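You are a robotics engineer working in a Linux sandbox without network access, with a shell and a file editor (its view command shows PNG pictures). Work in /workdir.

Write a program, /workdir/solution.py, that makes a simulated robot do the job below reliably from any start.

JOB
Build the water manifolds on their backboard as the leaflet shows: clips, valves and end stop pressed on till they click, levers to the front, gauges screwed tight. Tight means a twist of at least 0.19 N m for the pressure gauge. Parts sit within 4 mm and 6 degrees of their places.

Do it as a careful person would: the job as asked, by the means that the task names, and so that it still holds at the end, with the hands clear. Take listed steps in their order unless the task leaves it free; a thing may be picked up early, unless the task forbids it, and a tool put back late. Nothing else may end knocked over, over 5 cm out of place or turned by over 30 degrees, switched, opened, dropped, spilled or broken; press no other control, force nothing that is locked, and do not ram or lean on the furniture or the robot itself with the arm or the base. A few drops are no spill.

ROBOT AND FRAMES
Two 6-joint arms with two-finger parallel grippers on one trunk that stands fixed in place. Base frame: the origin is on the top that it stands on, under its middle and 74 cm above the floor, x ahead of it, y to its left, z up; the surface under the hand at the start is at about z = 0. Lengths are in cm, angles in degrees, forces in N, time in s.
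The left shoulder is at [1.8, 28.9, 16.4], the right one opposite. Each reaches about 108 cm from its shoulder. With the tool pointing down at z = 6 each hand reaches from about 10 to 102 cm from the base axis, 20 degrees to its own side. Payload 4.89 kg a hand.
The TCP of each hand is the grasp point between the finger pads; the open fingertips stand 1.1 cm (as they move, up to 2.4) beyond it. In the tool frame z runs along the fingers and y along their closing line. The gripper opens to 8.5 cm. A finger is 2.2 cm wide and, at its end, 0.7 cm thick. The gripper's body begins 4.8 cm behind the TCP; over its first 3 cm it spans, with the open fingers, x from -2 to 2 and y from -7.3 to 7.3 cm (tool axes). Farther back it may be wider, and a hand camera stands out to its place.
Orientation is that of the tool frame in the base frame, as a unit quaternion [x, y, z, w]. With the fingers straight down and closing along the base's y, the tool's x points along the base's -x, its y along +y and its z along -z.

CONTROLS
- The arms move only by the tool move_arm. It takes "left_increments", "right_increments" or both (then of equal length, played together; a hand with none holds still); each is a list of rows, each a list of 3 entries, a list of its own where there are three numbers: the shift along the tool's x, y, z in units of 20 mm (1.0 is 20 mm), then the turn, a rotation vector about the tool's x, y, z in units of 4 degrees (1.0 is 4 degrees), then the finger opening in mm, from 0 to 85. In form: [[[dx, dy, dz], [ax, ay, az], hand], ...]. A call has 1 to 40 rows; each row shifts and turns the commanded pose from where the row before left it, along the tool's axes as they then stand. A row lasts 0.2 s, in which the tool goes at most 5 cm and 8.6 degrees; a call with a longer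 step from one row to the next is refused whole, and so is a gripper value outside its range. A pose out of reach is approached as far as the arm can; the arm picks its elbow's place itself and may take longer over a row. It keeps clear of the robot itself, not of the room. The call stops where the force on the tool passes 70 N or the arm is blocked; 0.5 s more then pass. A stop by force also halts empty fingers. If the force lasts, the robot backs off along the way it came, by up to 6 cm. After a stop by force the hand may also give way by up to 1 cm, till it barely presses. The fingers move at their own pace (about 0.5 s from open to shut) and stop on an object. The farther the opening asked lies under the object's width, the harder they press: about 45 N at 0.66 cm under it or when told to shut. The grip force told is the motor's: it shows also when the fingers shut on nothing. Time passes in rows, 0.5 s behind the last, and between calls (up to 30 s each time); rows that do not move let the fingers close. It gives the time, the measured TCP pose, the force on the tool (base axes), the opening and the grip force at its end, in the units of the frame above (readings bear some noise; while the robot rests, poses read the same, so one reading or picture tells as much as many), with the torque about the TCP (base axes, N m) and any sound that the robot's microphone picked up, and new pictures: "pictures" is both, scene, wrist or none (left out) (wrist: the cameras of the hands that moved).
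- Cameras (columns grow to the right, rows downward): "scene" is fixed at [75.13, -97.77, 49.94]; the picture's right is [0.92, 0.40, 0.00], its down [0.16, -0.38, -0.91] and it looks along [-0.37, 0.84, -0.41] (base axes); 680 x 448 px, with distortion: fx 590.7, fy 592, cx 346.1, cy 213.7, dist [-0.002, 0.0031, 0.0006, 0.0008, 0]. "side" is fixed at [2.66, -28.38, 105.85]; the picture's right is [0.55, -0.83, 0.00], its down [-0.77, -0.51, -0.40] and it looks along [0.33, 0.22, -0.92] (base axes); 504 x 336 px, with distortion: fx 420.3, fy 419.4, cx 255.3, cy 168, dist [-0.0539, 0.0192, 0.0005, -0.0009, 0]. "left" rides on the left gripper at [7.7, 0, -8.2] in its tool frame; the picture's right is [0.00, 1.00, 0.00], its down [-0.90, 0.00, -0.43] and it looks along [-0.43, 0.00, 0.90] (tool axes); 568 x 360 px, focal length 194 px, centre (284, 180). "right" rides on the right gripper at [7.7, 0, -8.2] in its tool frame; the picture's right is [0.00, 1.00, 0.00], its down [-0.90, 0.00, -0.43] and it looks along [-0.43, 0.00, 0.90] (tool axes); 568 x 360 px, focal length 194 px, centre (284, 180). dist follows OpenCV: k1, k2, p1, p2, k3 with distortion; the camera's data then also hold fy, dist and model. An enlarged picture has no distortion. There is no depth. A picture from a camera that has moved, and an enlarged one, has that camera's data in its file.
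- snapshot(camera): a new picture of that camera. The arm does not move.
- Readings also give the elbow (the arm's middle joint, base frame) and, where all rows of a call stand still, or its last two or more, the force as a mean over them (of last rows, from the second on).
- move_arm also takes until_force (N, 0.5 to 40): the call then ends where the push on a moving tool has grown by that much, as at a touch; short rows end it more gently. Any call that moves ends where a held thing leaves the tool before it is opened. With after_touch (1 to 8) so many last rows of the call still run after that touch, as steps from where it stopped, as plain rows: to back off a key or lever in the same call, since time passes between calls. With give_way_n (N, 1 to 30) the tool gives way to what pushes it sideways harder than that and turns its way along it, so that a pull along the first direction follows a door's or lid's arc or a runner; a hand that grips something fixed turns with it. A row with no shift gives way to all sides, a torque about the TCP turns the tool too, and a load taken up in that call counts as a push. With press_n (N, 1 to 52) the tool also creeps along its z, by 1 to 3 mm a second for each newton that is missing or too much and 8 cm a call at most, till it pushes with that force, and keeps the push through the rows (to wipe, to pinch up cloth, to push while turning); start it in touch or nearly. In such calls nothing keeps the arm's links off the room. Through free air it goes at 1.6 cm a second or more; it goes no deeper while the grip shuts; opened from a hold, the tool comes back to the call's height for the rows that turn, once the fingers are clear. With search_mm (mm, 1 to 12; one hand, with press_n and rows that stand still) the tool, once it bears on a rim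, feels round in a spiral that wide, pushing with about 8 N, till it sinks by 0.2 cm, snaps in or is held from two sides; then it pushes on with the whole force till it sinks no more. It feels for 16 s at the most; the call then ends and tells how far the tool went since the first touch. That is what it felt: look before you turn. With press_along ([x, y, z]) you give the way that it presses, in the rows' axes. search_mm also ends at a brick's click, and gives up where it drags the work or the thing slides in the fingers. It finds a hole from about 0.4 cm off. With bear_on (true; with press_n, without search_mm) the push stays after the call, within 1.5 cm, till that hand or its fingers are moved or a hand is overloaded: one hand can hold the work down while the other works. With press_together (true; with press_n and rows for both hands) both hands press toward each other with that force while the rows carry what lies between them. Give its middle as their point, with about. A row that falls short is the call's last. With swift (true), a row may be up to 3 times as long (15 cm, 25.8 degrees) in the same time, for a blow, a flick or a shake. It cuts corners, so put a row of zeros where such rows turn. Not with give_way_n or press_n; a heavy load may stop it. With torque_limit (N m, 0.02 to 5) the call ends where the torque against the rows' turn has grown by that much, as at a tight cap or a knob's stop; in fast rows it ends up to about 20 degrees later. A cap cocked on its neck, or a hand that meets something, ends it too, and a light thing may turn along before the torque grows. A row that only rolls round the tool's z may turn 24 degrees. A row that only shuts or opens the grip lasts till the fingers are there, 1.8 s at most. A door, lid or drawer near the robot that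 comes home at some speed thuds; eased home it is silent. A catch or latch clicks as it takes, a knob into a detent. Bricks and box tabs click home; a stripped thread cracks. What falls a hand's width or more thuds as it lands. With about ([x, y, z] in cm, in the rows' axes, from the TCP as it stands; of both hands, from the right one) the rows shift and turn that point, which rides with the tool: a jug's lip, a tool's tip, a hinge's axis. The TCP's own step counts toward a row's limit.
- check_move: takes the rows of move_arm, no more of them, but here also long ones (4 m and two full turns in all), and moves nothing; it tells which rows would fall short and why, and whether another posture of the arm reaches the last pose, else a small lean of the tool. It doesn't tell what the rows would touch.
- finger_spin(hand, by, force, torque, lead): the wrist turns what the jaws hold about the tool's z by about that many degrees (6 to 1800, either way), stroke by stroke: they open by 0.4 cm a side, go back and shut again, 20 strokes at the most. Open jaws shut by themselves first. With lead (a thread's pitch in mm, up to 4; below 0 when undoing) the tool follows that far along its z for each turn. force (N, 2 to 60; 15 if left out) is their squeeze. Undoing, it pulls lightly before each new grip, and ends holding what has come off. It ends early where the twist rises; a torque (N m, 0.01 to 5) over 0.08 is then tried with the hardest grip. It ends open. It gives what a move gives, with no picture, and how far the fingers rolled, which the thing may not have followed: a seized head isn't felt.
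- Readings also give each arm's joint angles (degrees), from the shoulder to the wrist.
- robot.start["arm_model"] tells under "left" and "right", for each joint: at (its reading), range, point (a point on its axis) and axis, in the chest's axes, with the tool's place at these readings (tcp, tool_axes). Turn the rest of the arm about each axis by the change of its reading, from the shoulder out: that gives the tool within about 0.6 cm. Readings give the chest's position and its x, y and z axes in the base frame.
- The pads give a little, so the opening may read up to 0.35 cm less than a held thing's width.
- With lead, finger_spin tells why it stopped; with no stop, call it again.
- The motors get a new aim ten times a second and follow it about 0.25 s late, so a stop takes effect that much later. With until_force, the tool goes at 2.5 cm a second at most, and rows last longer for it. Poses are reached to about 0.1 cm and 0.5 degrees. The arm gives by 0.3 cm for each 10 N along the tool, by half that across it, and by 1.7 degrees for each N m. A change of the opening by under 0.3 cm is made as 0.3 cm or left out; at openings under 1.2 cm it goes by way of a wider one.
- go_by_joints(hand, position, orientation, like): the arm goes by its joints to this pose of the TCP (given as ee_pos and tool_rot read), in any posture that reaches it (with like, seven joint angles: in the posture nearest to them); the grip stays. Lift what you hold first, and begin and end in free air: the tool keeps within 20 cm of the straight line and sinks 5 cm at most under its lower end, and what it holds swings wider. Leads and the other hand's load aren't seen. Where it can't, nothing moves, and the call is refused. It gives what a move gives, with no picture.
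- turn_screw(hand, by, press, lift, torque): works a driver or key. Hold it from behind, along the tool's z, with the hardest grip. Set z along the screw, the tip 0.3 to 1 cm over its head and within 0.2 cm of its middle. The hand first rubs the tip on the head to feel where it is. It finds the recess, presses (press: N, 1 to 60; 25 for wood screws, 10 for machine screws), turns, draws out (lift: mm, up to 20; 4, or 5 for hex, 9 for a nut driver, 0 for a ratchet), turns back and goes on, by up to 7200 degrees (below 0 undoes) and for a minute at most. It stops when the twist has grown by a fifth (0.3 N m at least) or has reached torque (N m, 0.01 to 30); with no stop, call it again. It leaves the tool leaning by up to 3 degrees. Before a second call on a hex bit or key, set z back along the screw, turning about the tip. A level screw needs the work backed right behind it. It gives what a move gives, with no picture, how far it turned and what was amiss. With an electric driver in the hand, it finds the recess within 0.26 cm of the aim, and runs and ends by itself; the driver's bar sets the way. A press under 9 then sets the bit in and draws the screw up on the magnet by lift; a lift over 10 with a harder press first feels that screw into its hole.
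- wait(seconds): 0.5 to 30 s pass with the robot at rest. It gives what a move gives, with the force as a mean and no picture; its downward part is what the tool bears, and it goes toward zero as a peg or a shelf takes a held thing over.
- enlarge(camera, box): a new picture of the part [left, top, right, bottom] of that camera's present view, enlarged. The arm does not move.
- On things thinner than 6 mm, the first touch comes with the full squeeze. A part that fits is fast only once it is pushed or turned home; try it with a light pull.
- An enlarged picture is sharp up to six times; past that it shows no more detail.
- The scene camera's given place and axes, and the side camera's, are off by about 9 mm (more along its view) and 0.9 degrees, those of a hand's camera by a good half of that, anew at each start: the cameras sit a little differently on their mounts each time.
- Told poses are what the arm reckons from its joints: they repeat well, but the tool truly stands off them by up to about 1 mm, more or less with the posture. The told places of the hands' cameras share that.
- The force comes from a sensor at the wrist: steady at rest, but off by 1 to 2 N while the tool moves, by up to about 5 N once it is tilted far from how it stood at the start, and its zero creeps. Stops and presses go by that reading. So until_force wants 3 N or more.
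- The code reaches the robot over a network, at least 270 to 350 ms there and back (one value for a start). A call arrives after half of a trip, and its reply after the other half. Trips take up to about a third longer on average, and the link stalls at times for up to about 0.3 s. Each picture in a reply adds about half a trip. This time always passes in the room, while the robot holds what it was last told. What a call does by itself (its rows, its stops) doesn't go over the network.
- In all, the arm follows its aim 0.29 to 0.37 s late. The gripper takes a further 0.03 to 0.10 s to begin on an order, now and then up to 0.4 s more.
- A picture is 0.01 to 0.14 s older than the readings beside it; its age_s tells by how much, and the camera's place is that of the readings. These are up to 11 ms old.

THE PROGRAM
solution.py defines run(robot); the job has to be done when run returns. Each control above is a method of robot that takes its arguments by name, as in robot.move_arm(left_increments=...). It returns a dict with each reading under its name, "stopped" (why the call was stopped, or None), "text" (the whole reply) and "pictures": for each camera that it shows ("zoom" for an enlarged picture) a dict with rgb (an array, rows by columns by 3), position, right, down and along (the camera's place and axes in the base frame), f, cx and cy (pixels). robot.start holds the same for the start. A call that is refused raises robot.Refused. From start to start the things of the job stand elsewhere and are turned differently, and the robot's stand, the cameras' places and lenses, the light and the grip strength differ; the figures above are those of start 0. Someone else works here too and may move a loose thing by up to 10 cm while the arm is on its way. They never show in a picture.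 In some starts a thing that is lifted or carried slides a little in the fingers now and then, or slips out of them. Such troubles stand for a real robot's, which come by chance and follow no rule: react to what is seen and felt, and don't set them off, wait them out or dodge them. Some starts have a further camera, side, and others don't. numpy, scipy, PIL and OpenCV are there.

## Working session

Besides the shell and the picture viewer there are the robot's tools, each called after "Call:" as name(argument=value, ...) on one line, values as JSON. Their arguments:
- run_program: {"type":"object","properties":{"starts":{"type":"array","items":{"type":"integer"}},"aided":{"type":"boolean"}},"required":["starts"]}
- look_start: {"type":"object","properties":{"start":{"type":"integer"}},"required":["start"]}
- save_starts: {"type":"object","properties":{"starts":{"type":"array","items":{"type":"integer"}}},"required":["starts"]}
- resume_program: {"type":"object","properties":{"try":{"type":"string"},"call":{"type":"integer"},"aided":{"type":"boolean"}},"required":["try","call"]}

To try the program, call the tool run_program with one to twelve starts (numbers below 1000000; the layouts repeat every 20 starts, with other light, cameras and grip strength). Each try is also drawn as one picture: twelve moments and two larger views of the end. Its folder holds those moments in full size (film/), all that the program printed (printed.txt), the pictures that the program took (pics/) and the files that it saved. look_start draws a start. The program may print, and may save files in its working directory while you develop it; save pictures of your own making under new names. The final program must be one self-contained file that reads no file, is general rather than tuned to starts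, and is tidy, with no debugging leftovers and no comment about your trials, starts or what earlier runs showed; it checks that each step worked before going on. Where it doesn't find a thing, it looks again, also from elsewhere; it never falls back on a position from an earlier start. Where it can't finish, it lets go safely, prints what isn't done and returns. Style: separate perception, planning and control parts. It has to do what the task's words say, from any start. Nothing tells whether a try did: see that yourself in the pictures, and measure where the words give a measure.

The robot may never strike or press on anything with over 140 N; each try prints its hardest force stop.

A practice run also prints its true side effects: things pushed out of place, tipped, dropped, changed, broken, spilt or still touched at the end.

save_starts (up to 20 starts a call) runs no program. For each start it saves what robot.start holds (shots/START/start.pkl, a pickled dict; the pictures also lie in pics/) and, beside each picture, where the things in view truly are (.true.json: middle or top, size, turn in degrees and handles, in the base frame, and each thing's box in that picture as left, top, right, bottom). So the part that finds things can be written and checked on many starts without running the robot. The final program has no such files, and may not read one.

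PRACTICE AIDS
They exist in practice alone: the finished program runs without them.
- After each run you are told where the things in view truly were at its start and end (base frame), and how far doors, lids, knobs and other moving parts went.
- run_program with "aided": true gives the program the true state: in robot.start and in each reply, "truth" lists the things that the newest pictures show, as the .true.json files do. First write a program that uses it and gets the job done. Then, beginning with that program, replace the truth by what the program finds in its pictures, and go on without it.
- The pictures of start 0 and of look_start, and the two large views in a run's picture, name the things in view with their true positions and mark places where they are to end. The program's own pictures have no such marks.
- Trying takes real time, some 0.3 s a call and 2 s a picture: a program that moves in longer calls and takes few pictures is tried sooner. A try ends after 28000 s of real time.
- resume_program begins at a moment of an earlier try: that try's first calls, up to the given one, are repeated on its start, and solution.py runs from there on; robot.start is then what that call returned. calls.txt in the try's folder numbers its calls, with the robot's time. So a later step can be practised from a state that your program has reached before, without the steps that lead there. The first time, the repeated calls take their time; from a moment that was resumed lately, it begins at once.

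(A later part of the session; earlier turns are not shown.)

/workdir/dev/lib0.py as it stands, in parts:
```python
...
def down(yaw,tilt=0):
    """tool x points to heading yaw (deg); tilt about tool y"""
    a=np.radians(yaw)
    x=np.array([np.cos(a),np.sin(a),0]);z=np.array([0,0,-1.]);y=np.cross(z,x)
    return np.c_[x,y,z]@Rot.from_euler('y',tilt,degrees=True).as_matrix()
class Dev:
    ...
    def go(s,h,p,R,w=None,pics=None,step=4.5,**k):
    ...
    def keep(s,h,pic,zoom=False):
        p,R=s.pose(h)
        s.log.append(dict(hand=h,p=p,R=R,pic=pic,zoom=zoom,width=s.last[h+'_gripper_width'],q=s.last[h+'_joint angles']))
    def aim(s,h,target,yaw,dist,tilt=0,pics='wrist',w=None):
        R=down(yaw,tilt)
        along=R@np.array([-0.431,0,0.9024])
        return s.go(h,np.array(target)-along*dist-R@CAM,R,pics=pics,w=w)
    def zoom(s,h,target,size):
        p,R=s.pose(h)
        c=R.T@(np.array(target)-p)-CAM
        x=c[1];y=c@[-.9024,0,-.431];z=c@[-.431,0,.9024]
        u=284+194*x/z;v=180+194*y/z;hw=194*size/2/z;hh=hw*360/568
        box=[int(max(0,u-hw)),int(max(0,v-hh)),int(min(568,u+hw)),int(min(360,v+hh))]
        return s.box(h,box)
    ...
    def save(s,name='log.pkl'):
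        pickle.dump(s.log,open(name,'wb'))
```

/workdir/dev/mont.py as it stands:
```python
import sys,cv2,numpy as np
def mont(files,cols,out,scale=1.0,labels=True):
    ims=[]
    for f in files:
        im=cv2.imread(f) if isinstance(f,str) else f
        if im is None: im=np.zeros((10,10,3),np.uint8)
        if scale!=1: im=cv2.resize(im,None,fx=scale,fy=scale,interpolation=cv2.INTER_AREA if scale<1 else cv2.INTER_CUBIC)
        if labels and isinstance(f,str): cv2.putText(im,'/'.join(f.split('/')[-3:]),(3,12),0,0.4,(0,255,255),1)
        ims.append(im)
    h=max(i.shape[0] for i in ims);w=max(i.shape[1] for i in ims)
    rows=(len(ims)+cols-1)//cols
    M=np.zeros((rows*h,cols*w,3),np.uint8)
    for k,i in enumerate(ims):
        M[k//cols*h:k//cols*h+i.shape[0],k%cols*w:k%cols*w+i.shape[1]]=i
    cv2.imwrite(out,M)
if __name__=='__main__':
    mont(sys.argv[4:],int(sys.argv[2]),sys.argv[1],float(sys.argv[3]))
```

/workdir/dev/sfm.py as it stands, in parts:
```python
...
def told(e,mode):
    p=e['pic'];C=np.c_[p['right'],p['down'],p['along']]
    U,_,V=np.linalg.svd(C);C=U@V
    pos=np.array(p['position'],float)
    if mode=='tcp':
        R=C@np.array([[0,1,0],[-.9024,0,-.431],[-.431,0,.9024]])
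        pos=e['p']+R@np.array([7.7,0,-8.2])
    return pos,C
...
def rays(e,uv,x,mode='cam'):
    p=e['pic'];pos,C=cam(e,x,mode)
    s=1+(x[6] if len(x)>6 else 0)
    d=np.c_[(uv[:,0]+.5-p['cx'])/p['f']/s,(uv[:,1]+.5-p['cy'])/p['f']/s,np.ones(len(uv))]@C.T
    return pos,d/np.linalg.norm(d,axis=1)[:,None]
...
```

View /workdir/v/a.png

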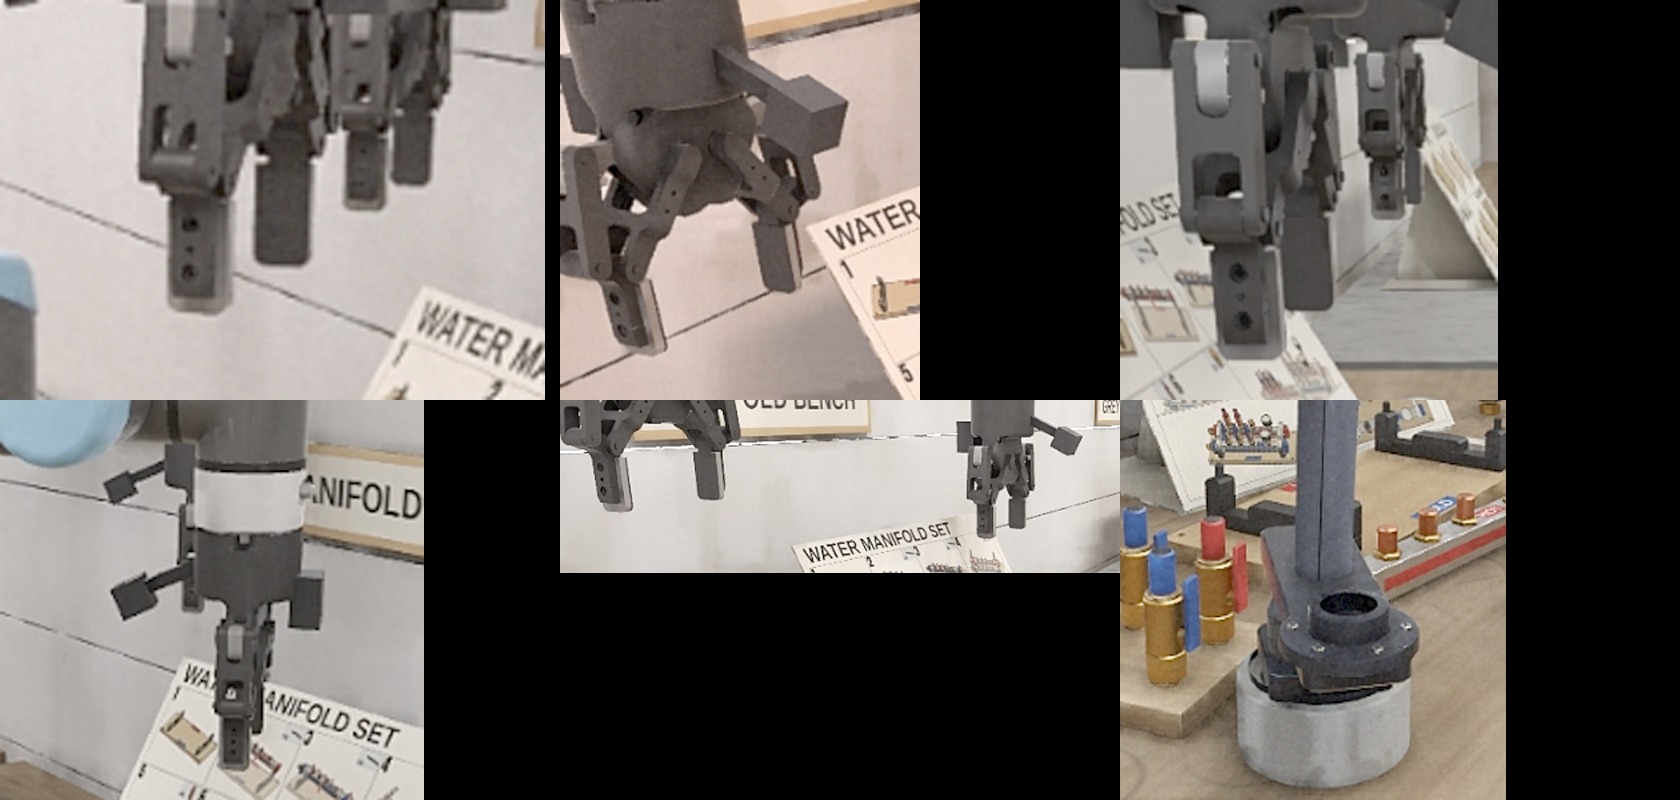

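```bash
cd /workdir; mkdir -p dev/src; cat > dev/src/00_head.py <<'E'
"""Builds the water manifold set on its backboard, in the order that the leaflet gives.

Parts of this file:
  geometry    poses and convex solids
  models      the shapes of the kit, the gripper and the fixed surroundings
  perception  finding things in the hand cameras' pictures and measuring their poses
  planning    arm kinematics, clearances, and the choice of grasps, views and paths
  control     the robot's calls, wrapped as moves, grips and presses
  job         the steps of the leaflet, each checked before the next

Lengths are in cm, angles in degrees, forces in N.  A pose is a 4 x 4 matrix in the base frame.
"""
import itertools
from dataclasses import dataclass, field
from functools import lru_cache

import cv2
import numpy as np
from scipy.spatial import ConvexHull
from scipy.spatial.transform import Rotation


# ======================================================================================
# Geometry
# ======================================================================================

X, Y, Z = np.eye(3)


def pose(position=(0, 0, 0), rotation=None):
    result = np.eye(4)
    result[:3, 3] = position
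    if rotation is not None:
        result[:3, :3] = rotation
    return result


def shift(x=0.0, y=0.0, z=0.0):
    return pose((x, y, z))


def spin(vector):
    """The rotation matrix of a rotation vector in degrees."""
    return cv2.Rodrigues(np.radians(np.asarray(vector, float)))[0]


def turn(axis, angle):
    return pose(rotation=spin(axis * angle))


def rotation_vector(rotation):
    return Rotation.from_matrix(rotation).as_rotvec(degrees=True)


def inverse(frame):
    return pose(-frame[:3, :3].T @ frame[:3, 3], frame[:3, :3].T)


def apply(frame, points):
    return np.asarray(points, float) @ frame[:3, :3].T + frame[:3, 3]


def unit(vectors):
    return vectors / np.maximum(np.linalg.norm(vectors, axis=-1, keepdims=True), 1e-9)


def heading(vector):
    return np.degrees(np.arctan2(vector[1], vector[0]))


def wrap(angle):
    return (angle + 180.0) % 360.0 - 180.0


def angle_between(a, b):
    return np.degrees(np.arccos(np.clip(unit(a) @ unit(b), -1.0, 1.0)))


def distance(a, b):
    """The distance between the origins of two poses."""
    return np.linalg.norm(a[:3, 3] - b[:3, 3])


def downward(position, yaw, pitch=0.0):
    """A tool pose with the fingers down and the camera's side toward the heading yaw."""
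    return pose(position) @ turn(Z, yaw) @ turn(X, 180.0) @ turn(Y, pitch)


class Solid:
    """A convex piece of one material."""

    def __init__(self, material, points):
        points = np.asarray(points, float)
        hull = ConvexHull(points)
        self.material = material
        self.corners = points[hull.vertices]
        self.planes, face = np.unique(hull.equations.round(5) + 0.0, axis=0, return_inverse=True)
        edges = np.array([(*np.delete(hull.simplices[i], k), face[i], face[j])
                          for i, neighbours in enumerate(hull.neighbors)
                          for k, j in enumerate(neighbours) if i < j and face[i] != face[j]])
        self.edge_ends, self.edge_faces = points[edges[:, :2]], edges[:, 2:]
        self.low, self.high = self.corners.min(0), self.corners.max(0)
        self.centre = (self.low + self.high) / 2
        self.radius = np.linalg.norm(self.corners - self.centre, axis=1).max()

    def hit(self, eye, rays):
        """How far each unit ray goes from the eye till it enters the solid."""
        depth = np.full(len(rays), np.inf)
        offset = self.centre - eye
        near = np.flatnonzero(offset @ offset - (rays @ offset) ** 2 < self.radius ** 2)
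        if len(near):
            slope = rays[near] @ self.planes[:, :3].T + 1e-12
            reach = -(self.planes[:, :3] @ eye + self.planes[:, 3]) / slope
            enter = np.where(slope < 0, reach, -np.inf).max(1)
            leave = np.where(slope > 0, reach, np.inf).min(1)
            depth[near] = np.where((enter < leave) & (enter > 0), enter, np.inf)
        return depth

    def outline(self, eye, spacing):
        """Points on the silhouette as seen from the eye, with their outward normals."""
        facing = self.planes[:, :3] @ eye + self.planes[:, 3] > 0
        ends = self.edge_ends[facing[self.edge_faces[:, 0]] != facing[self.edge_faces[:, 1]]]
        start, along = ends[:, 0], ends[:, 1] - ends[:, 0]
        normals = unit(np.cross(along, start - eye))
        normals *= np.sign(np.sum(normals * (start - self.centre), axis=1))[:, None]
        lengths = np.linalg.norm(np.cross(along, unit(start - eye)), axis=1)
        total = np.cumsum(lengths)
        marks = np.arange(spacing / 2, total[-1] if len(total) else 0, spacing)
        edge = np.searchsorted(total, marks)
        share = (total[edge] - marks) / lengths[edge]
        return start[edge] + share[:, None] * along[edge], normals[edge]


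def box(material, xs, ys, zs, bevel=0.0):
    corners = np.array(list(itertools.product(xs, ys, zs)), float)
    if bevel:
        inward = bevel * np.sign(corners.mean(0) - corners)
        steps = np.vstack([1 - np.eye(3), 0.3 + 0.7 * np.eye(3)])
        corners = np.vstack([corners + inward * step for step in steps])
    return Solid(material, corners)


def lathe(material, profile, frame=np.eye(4), sides=20):
    """A body of revolution about the frame's z, from (radius, height) pairs."""
    angles = (np.arange(sides) + 0.5) * 2 * np.pi / sides
    rings = [(r * np.cos(a), r * np.sin(a), z) for r, z in profile for a in angles]
    return Solid(material, apply(frame, rings))


def cast(bodies, eye, rays):
    """The first solid of the (shape, pose) bodies that each ray meets: depth and material."""
    depth = np.full(len(rays), np.inf)
    material = np.full(len(rays), "", dtype="U8")
    for shape, frame in bodies:
        local_eye, local_rays = apply(inverse(frame), eye), rays @ frame[:3, :3]
        for solid in shape:
            reach = solid.hit(local_eye, local_rays)
            nearer = reach < depth
            depth[nearer], material[nearer] = reach[nearer], solid.material
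    return depth, material
E
cat > dev/shapes0.py <<'E'
from core import *
def board(p):
    s=[box('wood',(-p['L'],p['L']),(-p['W'],p['W']),(0,p['H']))]
    for m,k in(('blue',-1),('red',1)):
        s.append(box(m,(-p['lx'],p['lx']),(k*p['ly0'],k*p['ly1']),(p['H'],p['H']+.02)))
    for a in(-1,1):
        xs=(a*p['bx0'],a*p['bx1'])
        s.append(box('black',xs,(-p['by'],p['by']),(p['H'],p['floor'])))
        s.append(Solid('black',[(x,k*y,z) for x in xs for k in(-1,1) for y,z in((p['my'],p['floor']),(p['my'],p['mz']-.3),(p['my']-.2,p['mz']))]))
        for k in(-1,1):
            s.append(Solid('black',[(x,k*y,z) for x in xs for y,z in((p['py'],p['floor']),(p['py'],p['pz']-.5),(p['py']+.3,p['pz']),(p['by'],p['pz']),(p['by'],p['floor']))]))
            s.append(lathe('black',((p['pr'],p['pz']),(p['pr'],p['pt']-.2),(p['pr']-.13,p['pt'])),shift(a*13.5,k*p['piny']),12))
    return s
BP=dict(L=19,W=8.5,H=1.8,lx=3.5,ly0=6.4,ly1=8.2,bx0=12.5,bx1=14.5,by=7.4,floor=2.9,my=2.7,mz=4.4,py=5.7,pz=5.8,pr=.42,pt=7.07,piny=6.55)
def manifold(p,c='red'):
    h=p['h'];t=p['t'];top=h+t
    s=[box('steel',(-p['e0'],p['e0']),(-t,t),(h-t,top),.1)]
    for k in(-1,1):
        s.append(box(c,(k*p['e0'],k*p['e1']),(-p['c'],p['c']),(h-p['c'],h+p['c']),p['bev']))
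    s.append(box(c,(-p['sx'],p['sx']),(-t-.02,-t),(h-p['sz'],h+p['sz'])))
    s.append(box(c,(p['l0'],p['l1']),(-p['lw'],p['lw']),(top,top+.02)))
    ax=shift(0,0,h)@turn(Y,-90)
    s.append(lathe('brass',((p['ih'],p['e1']),(p['ih'],p['i1'])),ax@turn(Z,0),6))
    s.append(lathe('brass',((p['ir'],p['i1']),(p['ir'],p['i2'])),ax))
    for x in(p['x1'],p['x2'],p['x3']):
        s.append(lathe('brass',((p['hr'],top),(p['hr'],p['hz'])),shift(x),6))
        s.append(lathe('copper',((p['sr'],p['hz']),(p['sr'],p['st']-.2),(p['sr']-.13,p['st'])),shift(x)))
    s.append(lathe('brass',((p['gh'],top),(p['gh'],p['gz'])),shift(p['xg']),6))
    s.append(lathe('brass',((p['gr'],p['gz']),(p['gr'],p['gt']-.2),(p['gr']-.13,p['gt'])),shift(p['xg'])))
    return s
MP=dict(h=1.7,t=1.4,e0=14.6,e1=16.2,c=1.7,bev=.25,sx=11,sz=.5,l0=2.9,l1=6.3,lw=.8,ih=1.3,i1=17.2,ir=1.05,i2=18.7,x1=-9,x2=-4,x3=1,hr=1.2,hz=3.5,sr=.8,st=5.5,gh=1.2,gz=3.5,xg=8.3,gr=.62,gt=4.7)
def clip(p):
    s=[box('white',(-p['w'],p['w']),(-p['l'],p['l']),(0,p['h'])),box('white',(-p['rw'],p['rw']),(-p['rl'],p['rl']),(p['h'],p['rt']),.12)]
    for k in(-1,1): s.append(lathe('black',((p['hr'],p['h']),(p['hr'],p['h']+.01)),shift(0,k*p['hy']),12))
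    return s
CP=dict(w=1,l=7.4,h=.8,rw=.68,rl=2.5,rt=2.2,hr=.46,hy=6.55)
def gauge(p):
    return [lathe('brass',((p['nr'],0),(p['nr'],p['nz']))),lathe('brass',((p['kr'],p['nz']),(p['kr'],p['b0']))),lathe('black',((p['br'],p['b0']),(p['br'],p['b1'])),sides=28),
      lathe('steel',((p['rr'],p['b1']),(p['rr'],p['top'])),sides=28),lathe('white',((p['dr'],p['top']),(p['dr'],p['top']+.01)),sides=28)]
GP=dict(nr=1.15,nz=1.3,kr=.9,b0=2.0,br=2.15,b1=3.85,rr=2.22,top=4.2,dr=1.96)
def valve(p,c='red'):
    return [lathe('brass',((p['r'],0),(p['r'],p['z1']),(p['r2'],p['z2']))),lathe(c,((p['sr'],p['z2']),(p['sr'],p['top']-.12),(p['sr']-.1,p['top']))),
      lathe('black',((p['ir'],p['top']),(p['ir'],p['top']+.01))),box(c,(-p['lw'],p['lw']),(-p['ly1'],-p['ly0']),(p['lz0'],p['lz1']),.08),
      lathe('brass',((.5,1.1),(.5,p['ly0'])),shift(0,0,p['stz'])@turn(X,90),10)]
VP=dict(r=1.25,z1=5.7,r2=1.0,z2=6.0,sr=.82,top=8.4,ir=.62,lw=.65,ly0=1.85,ly1=2.15,lz0=2.6,lz1=7,stz=3.4)
def stop(p): return [lathe('brass',((p['r'],0),(p['r'],p['z1']),(p['r2'],p['top'])))]
SP=dict(r=1.25,z1=2.85,r2=1.12,top=3.0)
E
cp dev/src/00_head.py dev/core.py
cat > dev/dimfit.py <<'E'
import sys;sys.path.insert(0,'/workdir/dev')
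from shapes0 import *
import pickle
from sfm import told
from mont import mont
from scipy.optimize import least_squares
from scipy.ndimage import map_coordinates
class V:
    def __init__(s,e,mode='tcp'):
        p=e['pic'];s.rgb=p['rgb'];s.f,s.c=p['f'],np.array([p['cx'],p['cy']])-.5
        pos,C=told(e,mode);s.told=pose(pos,C);s.e=e;s.im=np.sqrt(s.rgb.astype(np.float32)/255)
        s.im=cv2.GaussianBlur(s.im,(0,0),.8)
    def cam(s,m): return s.told@pose(m[:3],spin(m[3:6]))
    def proj(s,P,m):
        q=apply(inverse(s.cam(m)),P);return q[:,:2]/q[:,2:]*s.f+s.c
def samples(v,m,shape,T,others=(),sp=6,same=False):
    eye=v.cam(m)[:3,3];le=apply(inverse(T),eye);px=np.linalg.norm(le)/v.f
    P=[];N=[];M=[];I=[]
    for i,s in enumerate(shape):
        p,n=s.outline(le,sp*px);P.append(p);N.append(n);M+=[s.material]*len(p);I+=[i]*len(p)
    P=np.vstack(P);N=np.vstack(N);M=np.array(M);I=np.array(I)
    W=apply(T,P);WN=N@T[:3,:3].T
    bodies=[(shape,T)]+list(others)
    di,mi=cast(bodies,eye,unit(W-WN*px*1.5-eye));do,mo=cast(bodies,eye,unit(W+WN*px*2.5-eye))
    d=np.linalg.norm(W-eye,axis=1)
    uv=v.proj(W,m)
    ok=(mi==M)&(abs(di-d)<1.5)&((mo!=M)|same)&(do>d-1)&(uv>8).all(1)&(uv<np.array([560,352])).all(1)
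    u0=(uv-v.c)/v.f
    ok&=~((u0[:,1]>.1)&(abs(u0[:,0])>.25))
    return P[ok],N[ok],I[ok]
def match(v,m,P,N,T,w):
    W=apply(T,P);uv=v.proj(W,m);n=unit(v.proj(W+.01*N@T[:3,:3].T,m)-uv)
    t=np.arange(-w-1,w+2);g=(uv[:,None]+n[:,None]*t[None,:,None]).astype(np.float32)
    pr=cv2.remap(v.im,g[...,0],g[...,1],cv2.INTER_LINEAR,borderMode=cv2.BORDER_REPLICATE)
    G=np.linalg.norm(pr[:,2:]-pr[:,:-2],axis=2)
    pk=(G[:,1:-1]>=G[:,2:])&(G[:,1:-1]>=G[:,:-2])
    sc=np.where(pk,np.minimum(G[:,1:-1],.15)*np.exp(-.5*(t[2:-2]/(w*.7))**2),0);k=sc.argmax(1)+1;r=np.arange(len(k))
    a,b,c=G[r,k-1],G[r,k],G[r,k+1];off=t[1:-1][k]+np.clip(.5*(a-c)/(a-2*b+c-1e-9),-.5,.5)
    return uv+n*off[:,None],n,(sc.max(1)>.02)
def fit(views,m,make,p,T,free,ws=(8,5,3,3),posefree=(0,1,5),fitm=False,others=()):
    p=dict(p)
    for w in ws:
        shape=make(p);D=[]
        alt={k:make({**p,k:p[k]+.01}) for k in free}
        for v in views:
            P,N,I=samples(v,m,shape,T,others)
            if len(P)==0: continue
            q,n,ok=match(v,m,P,N,T,w);P,N,I,q,n=P[ok],N[ok],I[ok],q[ok],n[ok]
            # how each sample moves along its normal per parameter: change of the support function
            J=np.zeros((len(P),len(free)))
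            for j,k in enumerate(free):
                for i in set(I):
                    s=I==i;J[s,j]=((N[s]@alt[k][i].corners.T).max(1)-(N[s]@shape[i].corners.T).max(1))/.01
            D.append((v,P,N,J,q,n))
        def un(x):
            d=np.zeros(6);d[list(posefree)]=x[:len(posefree)]
            return T@pose(d[:3],spin(d[3:])),x[len(posefree):len(posefree)+len(free)],m+(x[-6:] if fitm else 0)
        def res(x):
            T2,dp,m2=un(x)
            return np.concatenate([((v.proj(apply(T2,P+N*(J@dp)[:,None]),m2)-q)*n).sum(1) for v,P,N,J,q,n in D]+[x*1.5])
        r=least_squares(res,np.zeros(len(posefree)+len(free)+6*fitm),loss='cauchy',f_scale=max(1,w/4))
        T,dp,m=un(r.x)
        for k,d in zip(free,dp): p[k]+=d
    print('med',np.median(abs(r.fun)).round(2),len(r.fun),T[:3,3].round(2),heading(T[:3,0]).round(2),m.round(3),{k:round(float(p[k]),2) for k in free})
    return T,p,m
def draw(v,m,bodies,gamma=1):
    im=(255*(v.rgb[:,:,::-1]/255.)**gamma).astype(np.uint8).copy()
    for sh,T in bodies:
        P,N,I=samples(v,m,sh,T,[b for b in bodies if b[1] is not T],sp=4,same=True)
        if len(P):
            for u in v.proj(apply(T,P),m): cv2.circle(im,(int(round(u[0])),int(round(u[1]))),0,(0,255,0),-1)
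    return im
if __name__=='__main__':
    L3=[V(e) for e in pickle.load(open('runs/003_start0/log.pkl','rb'))];L=[V(e) for e in pickle.load(open('runs/004_start0/log.pkl','rb'))]
    m=np.array([-0.2041,0.3282,0.4748,0.021,0.4372,-0.0357])
    B=shift(38.545,-10.987)@turn(Z,-45)
    vs=L3[1:16:2]+L[9:17]+[L[k] for k in(1,2,5,7,8,18,19)]
    B,bp,m=fit(vs,m,board,BP,B,[k for k in BP if k not in('H','floor','L')],fitm=True)
    M=shift(28.6,-19.3)@turn(Z,-53)@shift(1.2)
    M,mp,_=fit(L[:9]+L3[1:16:2],m,manifold,MP,M,[k for k in MP])
    C,cp,_=fit([L[k] for k in(17,19,13,14,15)],m,clip,CP,shift(49.2,-29.8)@turn(Z,-53),list(CP))
    G,gp,_=fit(L[20:23],m,gauge,GP,shift(52,-44.4),list(GP),ws=(14,8,5,3),posefree=(0,1))
    mont([draw(L[k],m,[(board(bp),B),(manifold(mp),M),(clip(cp),C),(gauge(gp),G)],.6 if k in(2,12,16,18,11) else 1) for k in(0,1,2,7,12,16,18,11,21)],3,'v/a.png')
E
python3 dev/dimfit.py
```

```text
med 0.28 4297 [ 38.54 -11.     0.  ] -44.98 [-0.244  0.389  0.416  0.121  0.493 -0.016] {'W': 8.48, 'lx': 3.48, 'ly0': 6.41, 'ly1': 8.19, 'bx0': 12.5, 'bx1': 14.5, 'by': 7.37, 'my': 2.8, 'mz': 4.43, 'py': 5.73, 'pz': 5.89, 'pr': 0.43, 'pt': 7.21, 'piny': 6.57}
med 0.51 3130 [ 29.35 -20.29   0.  ] -52.65 [-0.244  0.389  0.416  0.121  0.493 -0.016] {'h': 1.68, 't': 1.38, 'e0': 14.61, 'e1': 16.32, 'c': 1.7, 'bev': 0.34, 'sx': 10.98, 'sz': 0.51, 'l0': 2.91, 'l1': 6.28, 'lw': 0.8, 'ih': 1.35, 'i1': 17.22, 'ir': 1.05, 'i2': 18.6, 'x1': -9.01, 'x2': -4.01, 'x3': 1.0, 'hr': 1.17, 'hz': 3.57, 'sr': 0.79, 'st': 5.51, 'gh': 1.18, 'gz': 3.48, 'xg': 8.28, 'gr': 0.57, 'gt': 4.86}
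med 0.14 503 [ 49.24 -29.8    0.  ] -53.04 [-0.244  0.389  0.416  0.121  0.493 -0.016] {'w': 1.0, 'l': 7.39, 'h': 0.82, 'rw': 0.69, 'rl': 2.43, 'rt': 2.04, 'hr': 0.46, 'hy': 6.55}
med 0.46 810 [ 51.98 -44.44   0.  ] 0.0 [-0.244  0.389  0.416  0.121  0.493 -0.016] {'nr': 1.33, 'nz': 1.3, 'kr': 0.9, 'b0': 2.09, 'br': 2.2, 'b1': 3.99, 'rr': 2.23, 'top': 4.32, 'dr': 1.94}
```

View /workdir/v/a.png

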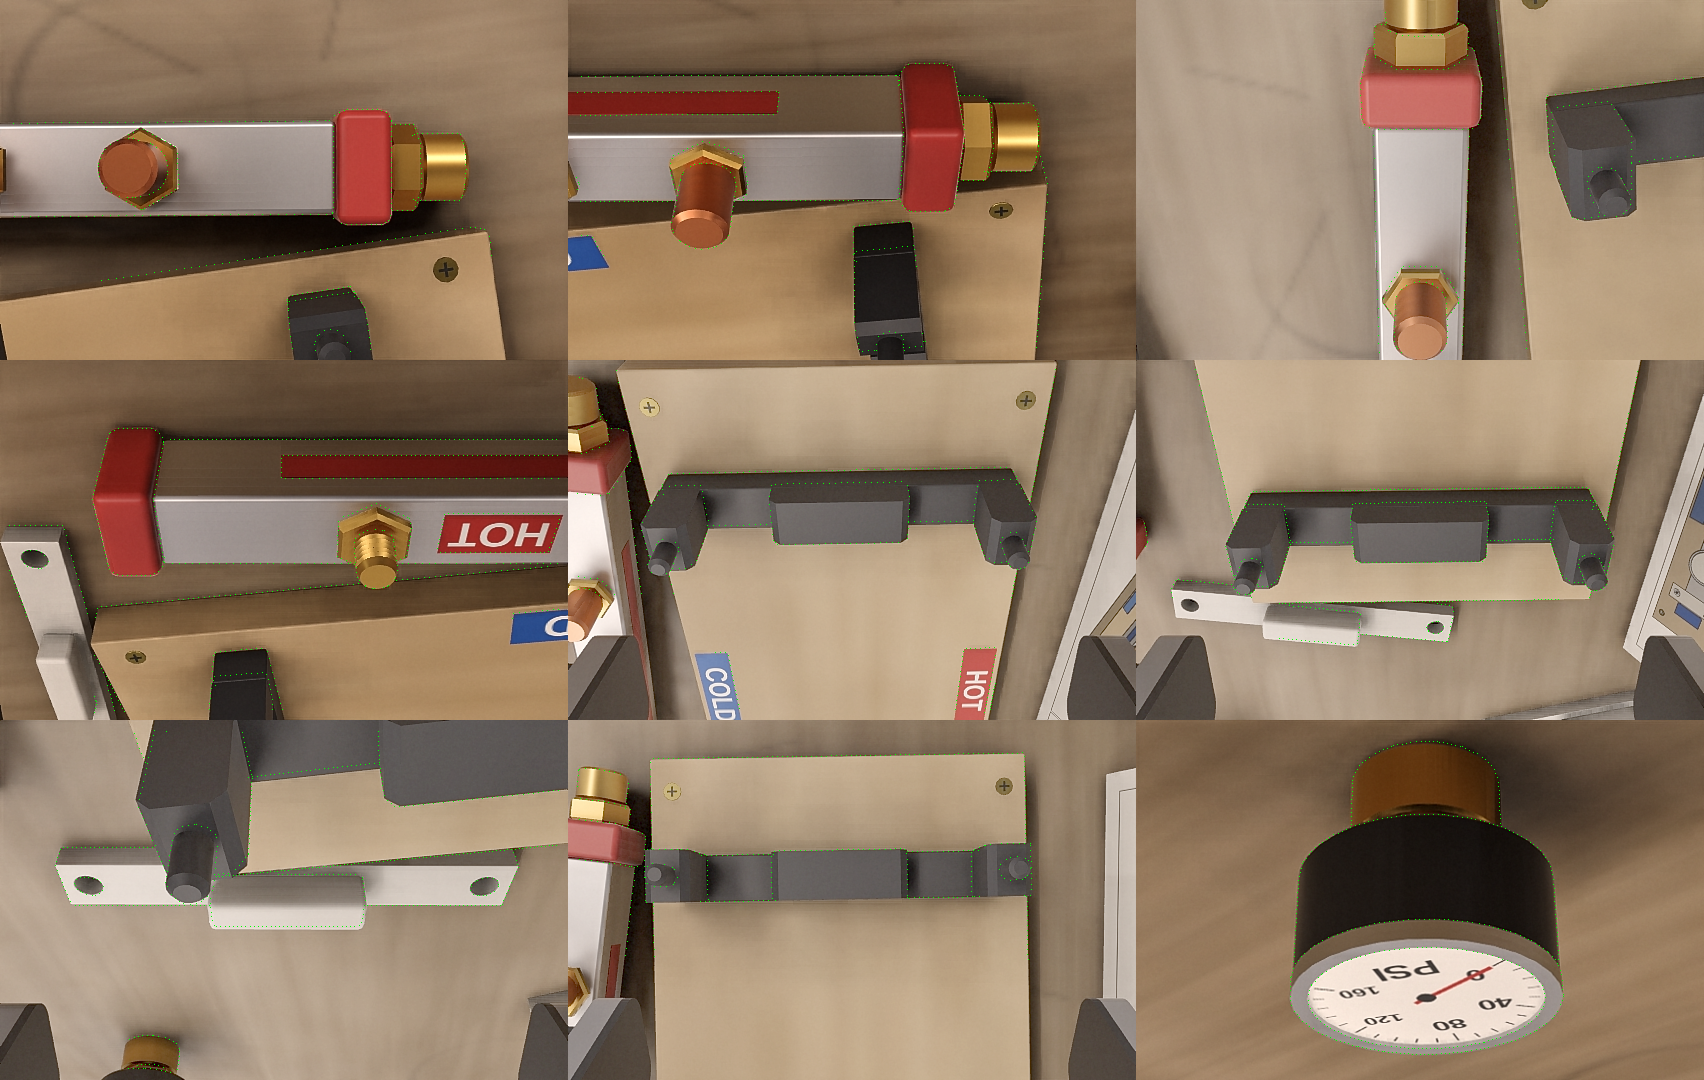

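```bash
cd /workdir
cat > dev/e4.py <<'E'
def run(robot):
    d=Dev(robot)
    def rot(c,yaw,v):
        a=np.radians(yaw);return np.array([c[0]+np.cos(a)*v[0]-np.sin(a)*v[1],c[1]+np.sin(a)*v[0]+np.cos(a)*v[1],v[2]])
    Bd=lambda *v:rot((38.54,-11.0),-45,v)
    def show(tag,h):
        r=d.last;extra=[l for l in r['text'].split('\n') if not l.startswith(('left_','right_','chest','time_s'))]
        print('##',tag,r['time_s'],r[h+'_ee_pos'],'F',r[h+'_contact_force'],'M',r[h+'_moment'],'w',r[h+'_gripper_width'],r[h+'_grip_force'],r['stopped'],extra,[k for k in r if k not in robot.start and 'mean' not in k])
    def rows(h,n,dz=0,**k):
        d.last=robot.move_arm(**{h+'_increments':[[[0,0,dz/2],[0,0,0],d.open[h]]]*n},**k);show(str((n,dz,k)),h)
    def grip(h,w):
        d.open[h]=w;rows(h,3)
    def up(h,z,step=4.5):
        p,R=d.pose(h);d.go(h,[p[0],p[1],z],R,step=step)
    def pick(h,p,yaw,w,z=22):
        d.go(h,[p[0],p[1],z],down(yaw),w=w);d.go(h,[p[0],p[1],p[2]+2],down(yaw));d.go(h,p,down(yaw),step=.7);show('at',h);grip(h,0);up(h,z);show('lifted',h)
    def carry(h,p,yaw,z=22):
        d.go(h,[p[0],p[1],z],down(yaw));d.go(h,p,down(yaw));d.last=robot.wait(seconds=.5);show('over',h)
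    d.go('left',[25,30,40],down(180))
    h='right'
    for M,yaw,y in(((29.35,-20.29),-52.65,4.25),(rot((17.7,-24.8),-41,(1.2,0,0)),-41,-4.25)):
        pick(h,rot(M,yaw,(-1.5,0,3.4)),yaw+180,39,z=16)
        d.box(h,[170,60,398,330])
        carry(h,Bd(-1.5,y,6.1+3.8),135,z=16)
        rows(h,12,.4,until_force=8);rows(h,3)
        grip(h,42);up(h,16)
    for C,yaw,x in(((49.24,-29.8),-53,-13.5),((67.3,-24),-29,13.5)):
        pick(h,[C[0],C[1],3.25],yaw+270,28,z=16)
        d.box(h,[170,60,398,330])
        carry(h,Bd(x,0,3.25+8),225,z=16)
        rows(h,12,.3,until_force=6);rows(h,3)
        for f in(15,25,35,50): rows(h,8,press_n=f)
        d.box(h,[170,60,398,330])
        grip(h,28);up(h,16)
    d.aim(h,Bd(0,0,5),225,32,15,pics=None);d.zoom(h,Bd(0,0,5),44)
    d.go(h,[50,-40,35],down(180))
    h='left'
    for yaw,tilt in((180,0),(225,20),(270,0),(135,10)):
        d.aim(h,Bd(0,0,3),yaw,36,tilt,pics=None);d.last=robot.wait(seconds=.5);d.zoom(h,Bd(0,0,3),46)
    V=lambda x,y:rot((19.4,15.9),-24,(x,y,0))
    for (i,j),x in(((3,-6),-9),((3,6),-4)):
        v=V(i,j)
        pick(h,[v[0],v[1],10.25],246,30,z=24)
        d.box(h,[170,130,398,330])
        carry(h,Bd(x,4.25,8.45+9),225,z=24)
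        r=robot.enlarge(camera='scene',box=[290,130,440,290]);d.keep(h,r['pictures']['zoom'],True)
        rows(h,12,.3,until_force=6);rows(h,3)
        for f in(15,25,35,50): rows(h,8,press_n=f)
        d.box(h,[170,130,398,330])
        grip(h,30);up(h,24)
    v=V(-3,0)
    pick(h,[v[0],v[1],5.1],-24+135+180,38,z=24)
    d.box(h,[170,130,398,330])
    carry(h,Bd(1,4.25,3.3+9),135,z=24)
    rows(h,12,.3,until_force=6);rows(h,3)
    for f in(15,25,35,50): rows(h,8,press_n=f)
    grip(h,38);up(h,24)
    for yaw,tilt in((225,0),(225,-25),(150,-10)):
        d.aim(h,Bd(-4,4.25,10),yaw,22,tilt,pics=None);d.last=robot.wait(seconds=.5);d.zoom(h,Bd(-4,4.25,10),20)
    d.go(h,[25,30,40],down(180))
    h='right'
    pick(h,[51.98,-44.44,4.3],180,58,z=20)
    d.box(h,[170,130,398,330])
    carry(h,Bd(8.3,4.25,4.3+8.3),225,z=20)
    rows(h,12,.2,until_force=5);rows(h,3)
    d.save()
E
cat dev/lib0.py dev/e4.py > solution.py
```

```text
(no output)
```

Call:
run_program(starts=[0], aided=true)

```text
start 0: the program ran to its end; ended at 277 s after 154 calls; force stops 0; side effects: mf gauge is still touched; picture: runs/006_start0/film.png
truly, at the start (base frame, cm): hot manifold middle [28.6, -19.3, 2.8], turned -53.0 degrees; cold manifold middle [17.7, -24.8, 2.8], turned -41.0 degrees; saddle clip middle [49.2, -29.8, 1.1], turned -53.0 degrees; saddle clip middle [67.3, -24.0, 1.1], turned -29.0 degrees; ball valve middle [14.1, 11.2, 6.0], turned -24.0 degrees; ball valve middle [22.0, 14.3, 6.0], turned -24.0 degrees; ball valve middle [18.9, 22.2, 6.0], turned -24.0 degrees; ball valve middle [19.6, 8.8, 6.0], turned -24.0 degrees; ball valve middle [24.4, 19.8, 6.0], turned -24.0 degrees; end stop middle [16.7, 17.1, 3.3], turned -24.0 degrees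; pressure gauge middle [52.0, -44.4, 2.1], turned -71.0 degrees; pressure gauge middle [74.7, -37.7, 2.1], turned -164.0 degrees; manifold leaflet middle [56.1, 2.2, 13.3], turned -47.0 degrees; valve block middle [19.4, 15.9, 1.4], turned -24.0 degrees
truly, at the end (base frame, cm): hot manifold middle [40.8, -7.1, 5.7], turned -45.0 degrees; cold manifold middle [17.7, -24.8, 2.8], turned -41.0 degrees; saddle clip middle [29.0, -1.4, 7.1], turned -45.0 degrees; saddle clip middle [48.1, -20.5, 7.1], turned -45.0 degrees; ball valve middle [14.1, 11.2, 6.0], turned -24.0 degrees; ball valve middle [22.0, 14.3, 6.0], turned -24.0 degrees; ball valve middle [18.9, 22.2, 6.0], turned -24.0 degrees; ball valve middle [35.0, -1.9, 10.7], turned -45.0 degrees; ball valve middle [38.5, -5.5, 10.7], turned -45.0 degrees; end stop middle [42.3, -8.7, 8.0], turned -180.0 degrees; pressure gauge middle [47.4, -13.9, 9.8], turned -25.0 degrees; pressure gauge middle [74.7, -37.7, 2.1], turned -164.0 degrees; manifold leaflet middle [56.1, 2.2, 13.3], turned -47.0 degrees; valve block middle [19.4, 15.9, 1.4], turned -24.0 degrees
 [ 51.98 -44.44  20.  ] -> [ 51.97 -44.42  20.03] rot err 0.16 None [-19.9, -3.1, 0.0, 115.0, 111.7, 90.0, -20.0] [0.2, -0.3, 0.5]
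go right [ 51.98 -44.44   6.3 ] -> [ 51.99 -44.45   6.27] rot err 0.16 None [-19.9, 8.9, 0.0, 126.5, 135.3, 90.1, -20.0] [-0.1, -0.6, -0.2]
go right [ 51.98 -44.44   4.3 ] -> [ 52.   -44.44   4.27] rot err 0.62 None [-20.1, 11.2, 0.0, 127.9, 139.5, 89.7, -19.7] [0.2, -0.7, 0.5]
## at 264.2 [52.0, -44.44, 4.27] F [0.2, -0.7, 0.5] M [0.08, 0.02, 0.01] w 5.75 0.1 None ["right joints allow a turn about the tool's z of: [190.0, -150.0]"] ["right joints allow a turn about the tool's z of"]
## (3, 0, {}) 265.9 [52.01, -44.44, 4.32] F [-0.1, -0.3, 0.3] M [0.05, -0.01, 0.0] w 4.35 44.9 None ["right joints allow a turn about the tool's z of: [190.0, -150.0]"] ["right joints allow a turn about the tool's z of"]
go right [ 52.01 -44.44  20.  ] -> [ 52.06 -44.36  20.  ] rot err 0.00 None [-20.0, -3.2, 0.0, 115.2, 112.3, 89.7, -19.6] [-0.1, 0.1, -0.8]
## lifted 267.7 [52.06, -44.36, 20.0] F [-0.1, 0.1, -0.8] M [-0.03, -0.02, -0.01] w 4.35 45.0 None ["right joints allow a turn about the tool's z of: [190.0, -150.0]"] ["right joints allow a turn about the tool's z of"]
zoom 21 [170, 130, 398, 330] 1.80 times; it has an f, cx and cy of its own (360, 568, 3) [349.2, 284.0, 90.0]
go right [ 47.41 -13.86  20.  ] -> [ 47.36 -13.85  19.86] rot err 0.27 None [18.8, 2.7, 0.0, 109.3, 111.7, 90.1, -26.1] [0.8, -0.5, -0.7]
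go right [ 47.41 -13.86  12.6 ] -> [ 47.46 -13.86  12.58] rot err 0.24 None [18.7, 7.7, 0.0, 116.0, 123.6, 90.1, -26.5] [0.2, -0.4, 0.0]
## over 273.6 [47.45, -13.86, 12.6] F [0.3, -0.3, -0.3] M [0.04, 0.04, 0.01] w 4.35 44.3 None [] []
## (12, 0.2, {'until_force': 5}) 275.6 [47.43, -13.88, 12.03] F [0.2, -0.1, 0.4] M [0.02, 0.0, 0.0] w 4.35 44.8 stopped in row 6 (right hand): the force on the tool changed by as much as was asked; the commanded pose now lies on the row's line, as far along as the tool got ["right joints allow a turn about the tool's z of: [200.0, -140.0]", "stopped in row 6 (right hand): the force on the tool changed by as much as was asked; the commanded pose now lies on the row's line, as far along as the tool got"] ["right joints allow a turn about the tool's z of", 'stopped in row 6 (right hand)']
## (3, 0, {}) 277.1 [47.42, -13.88, 12.03] F [0.2, -0.3, 0.2] M [0.05, -0.01, 0.0] w 4.35 44.2 None ["right joints allow a turn about the tool's z of: [200.0, -140.0]"] ["right joints allow a turn about the tool's z of"]
```

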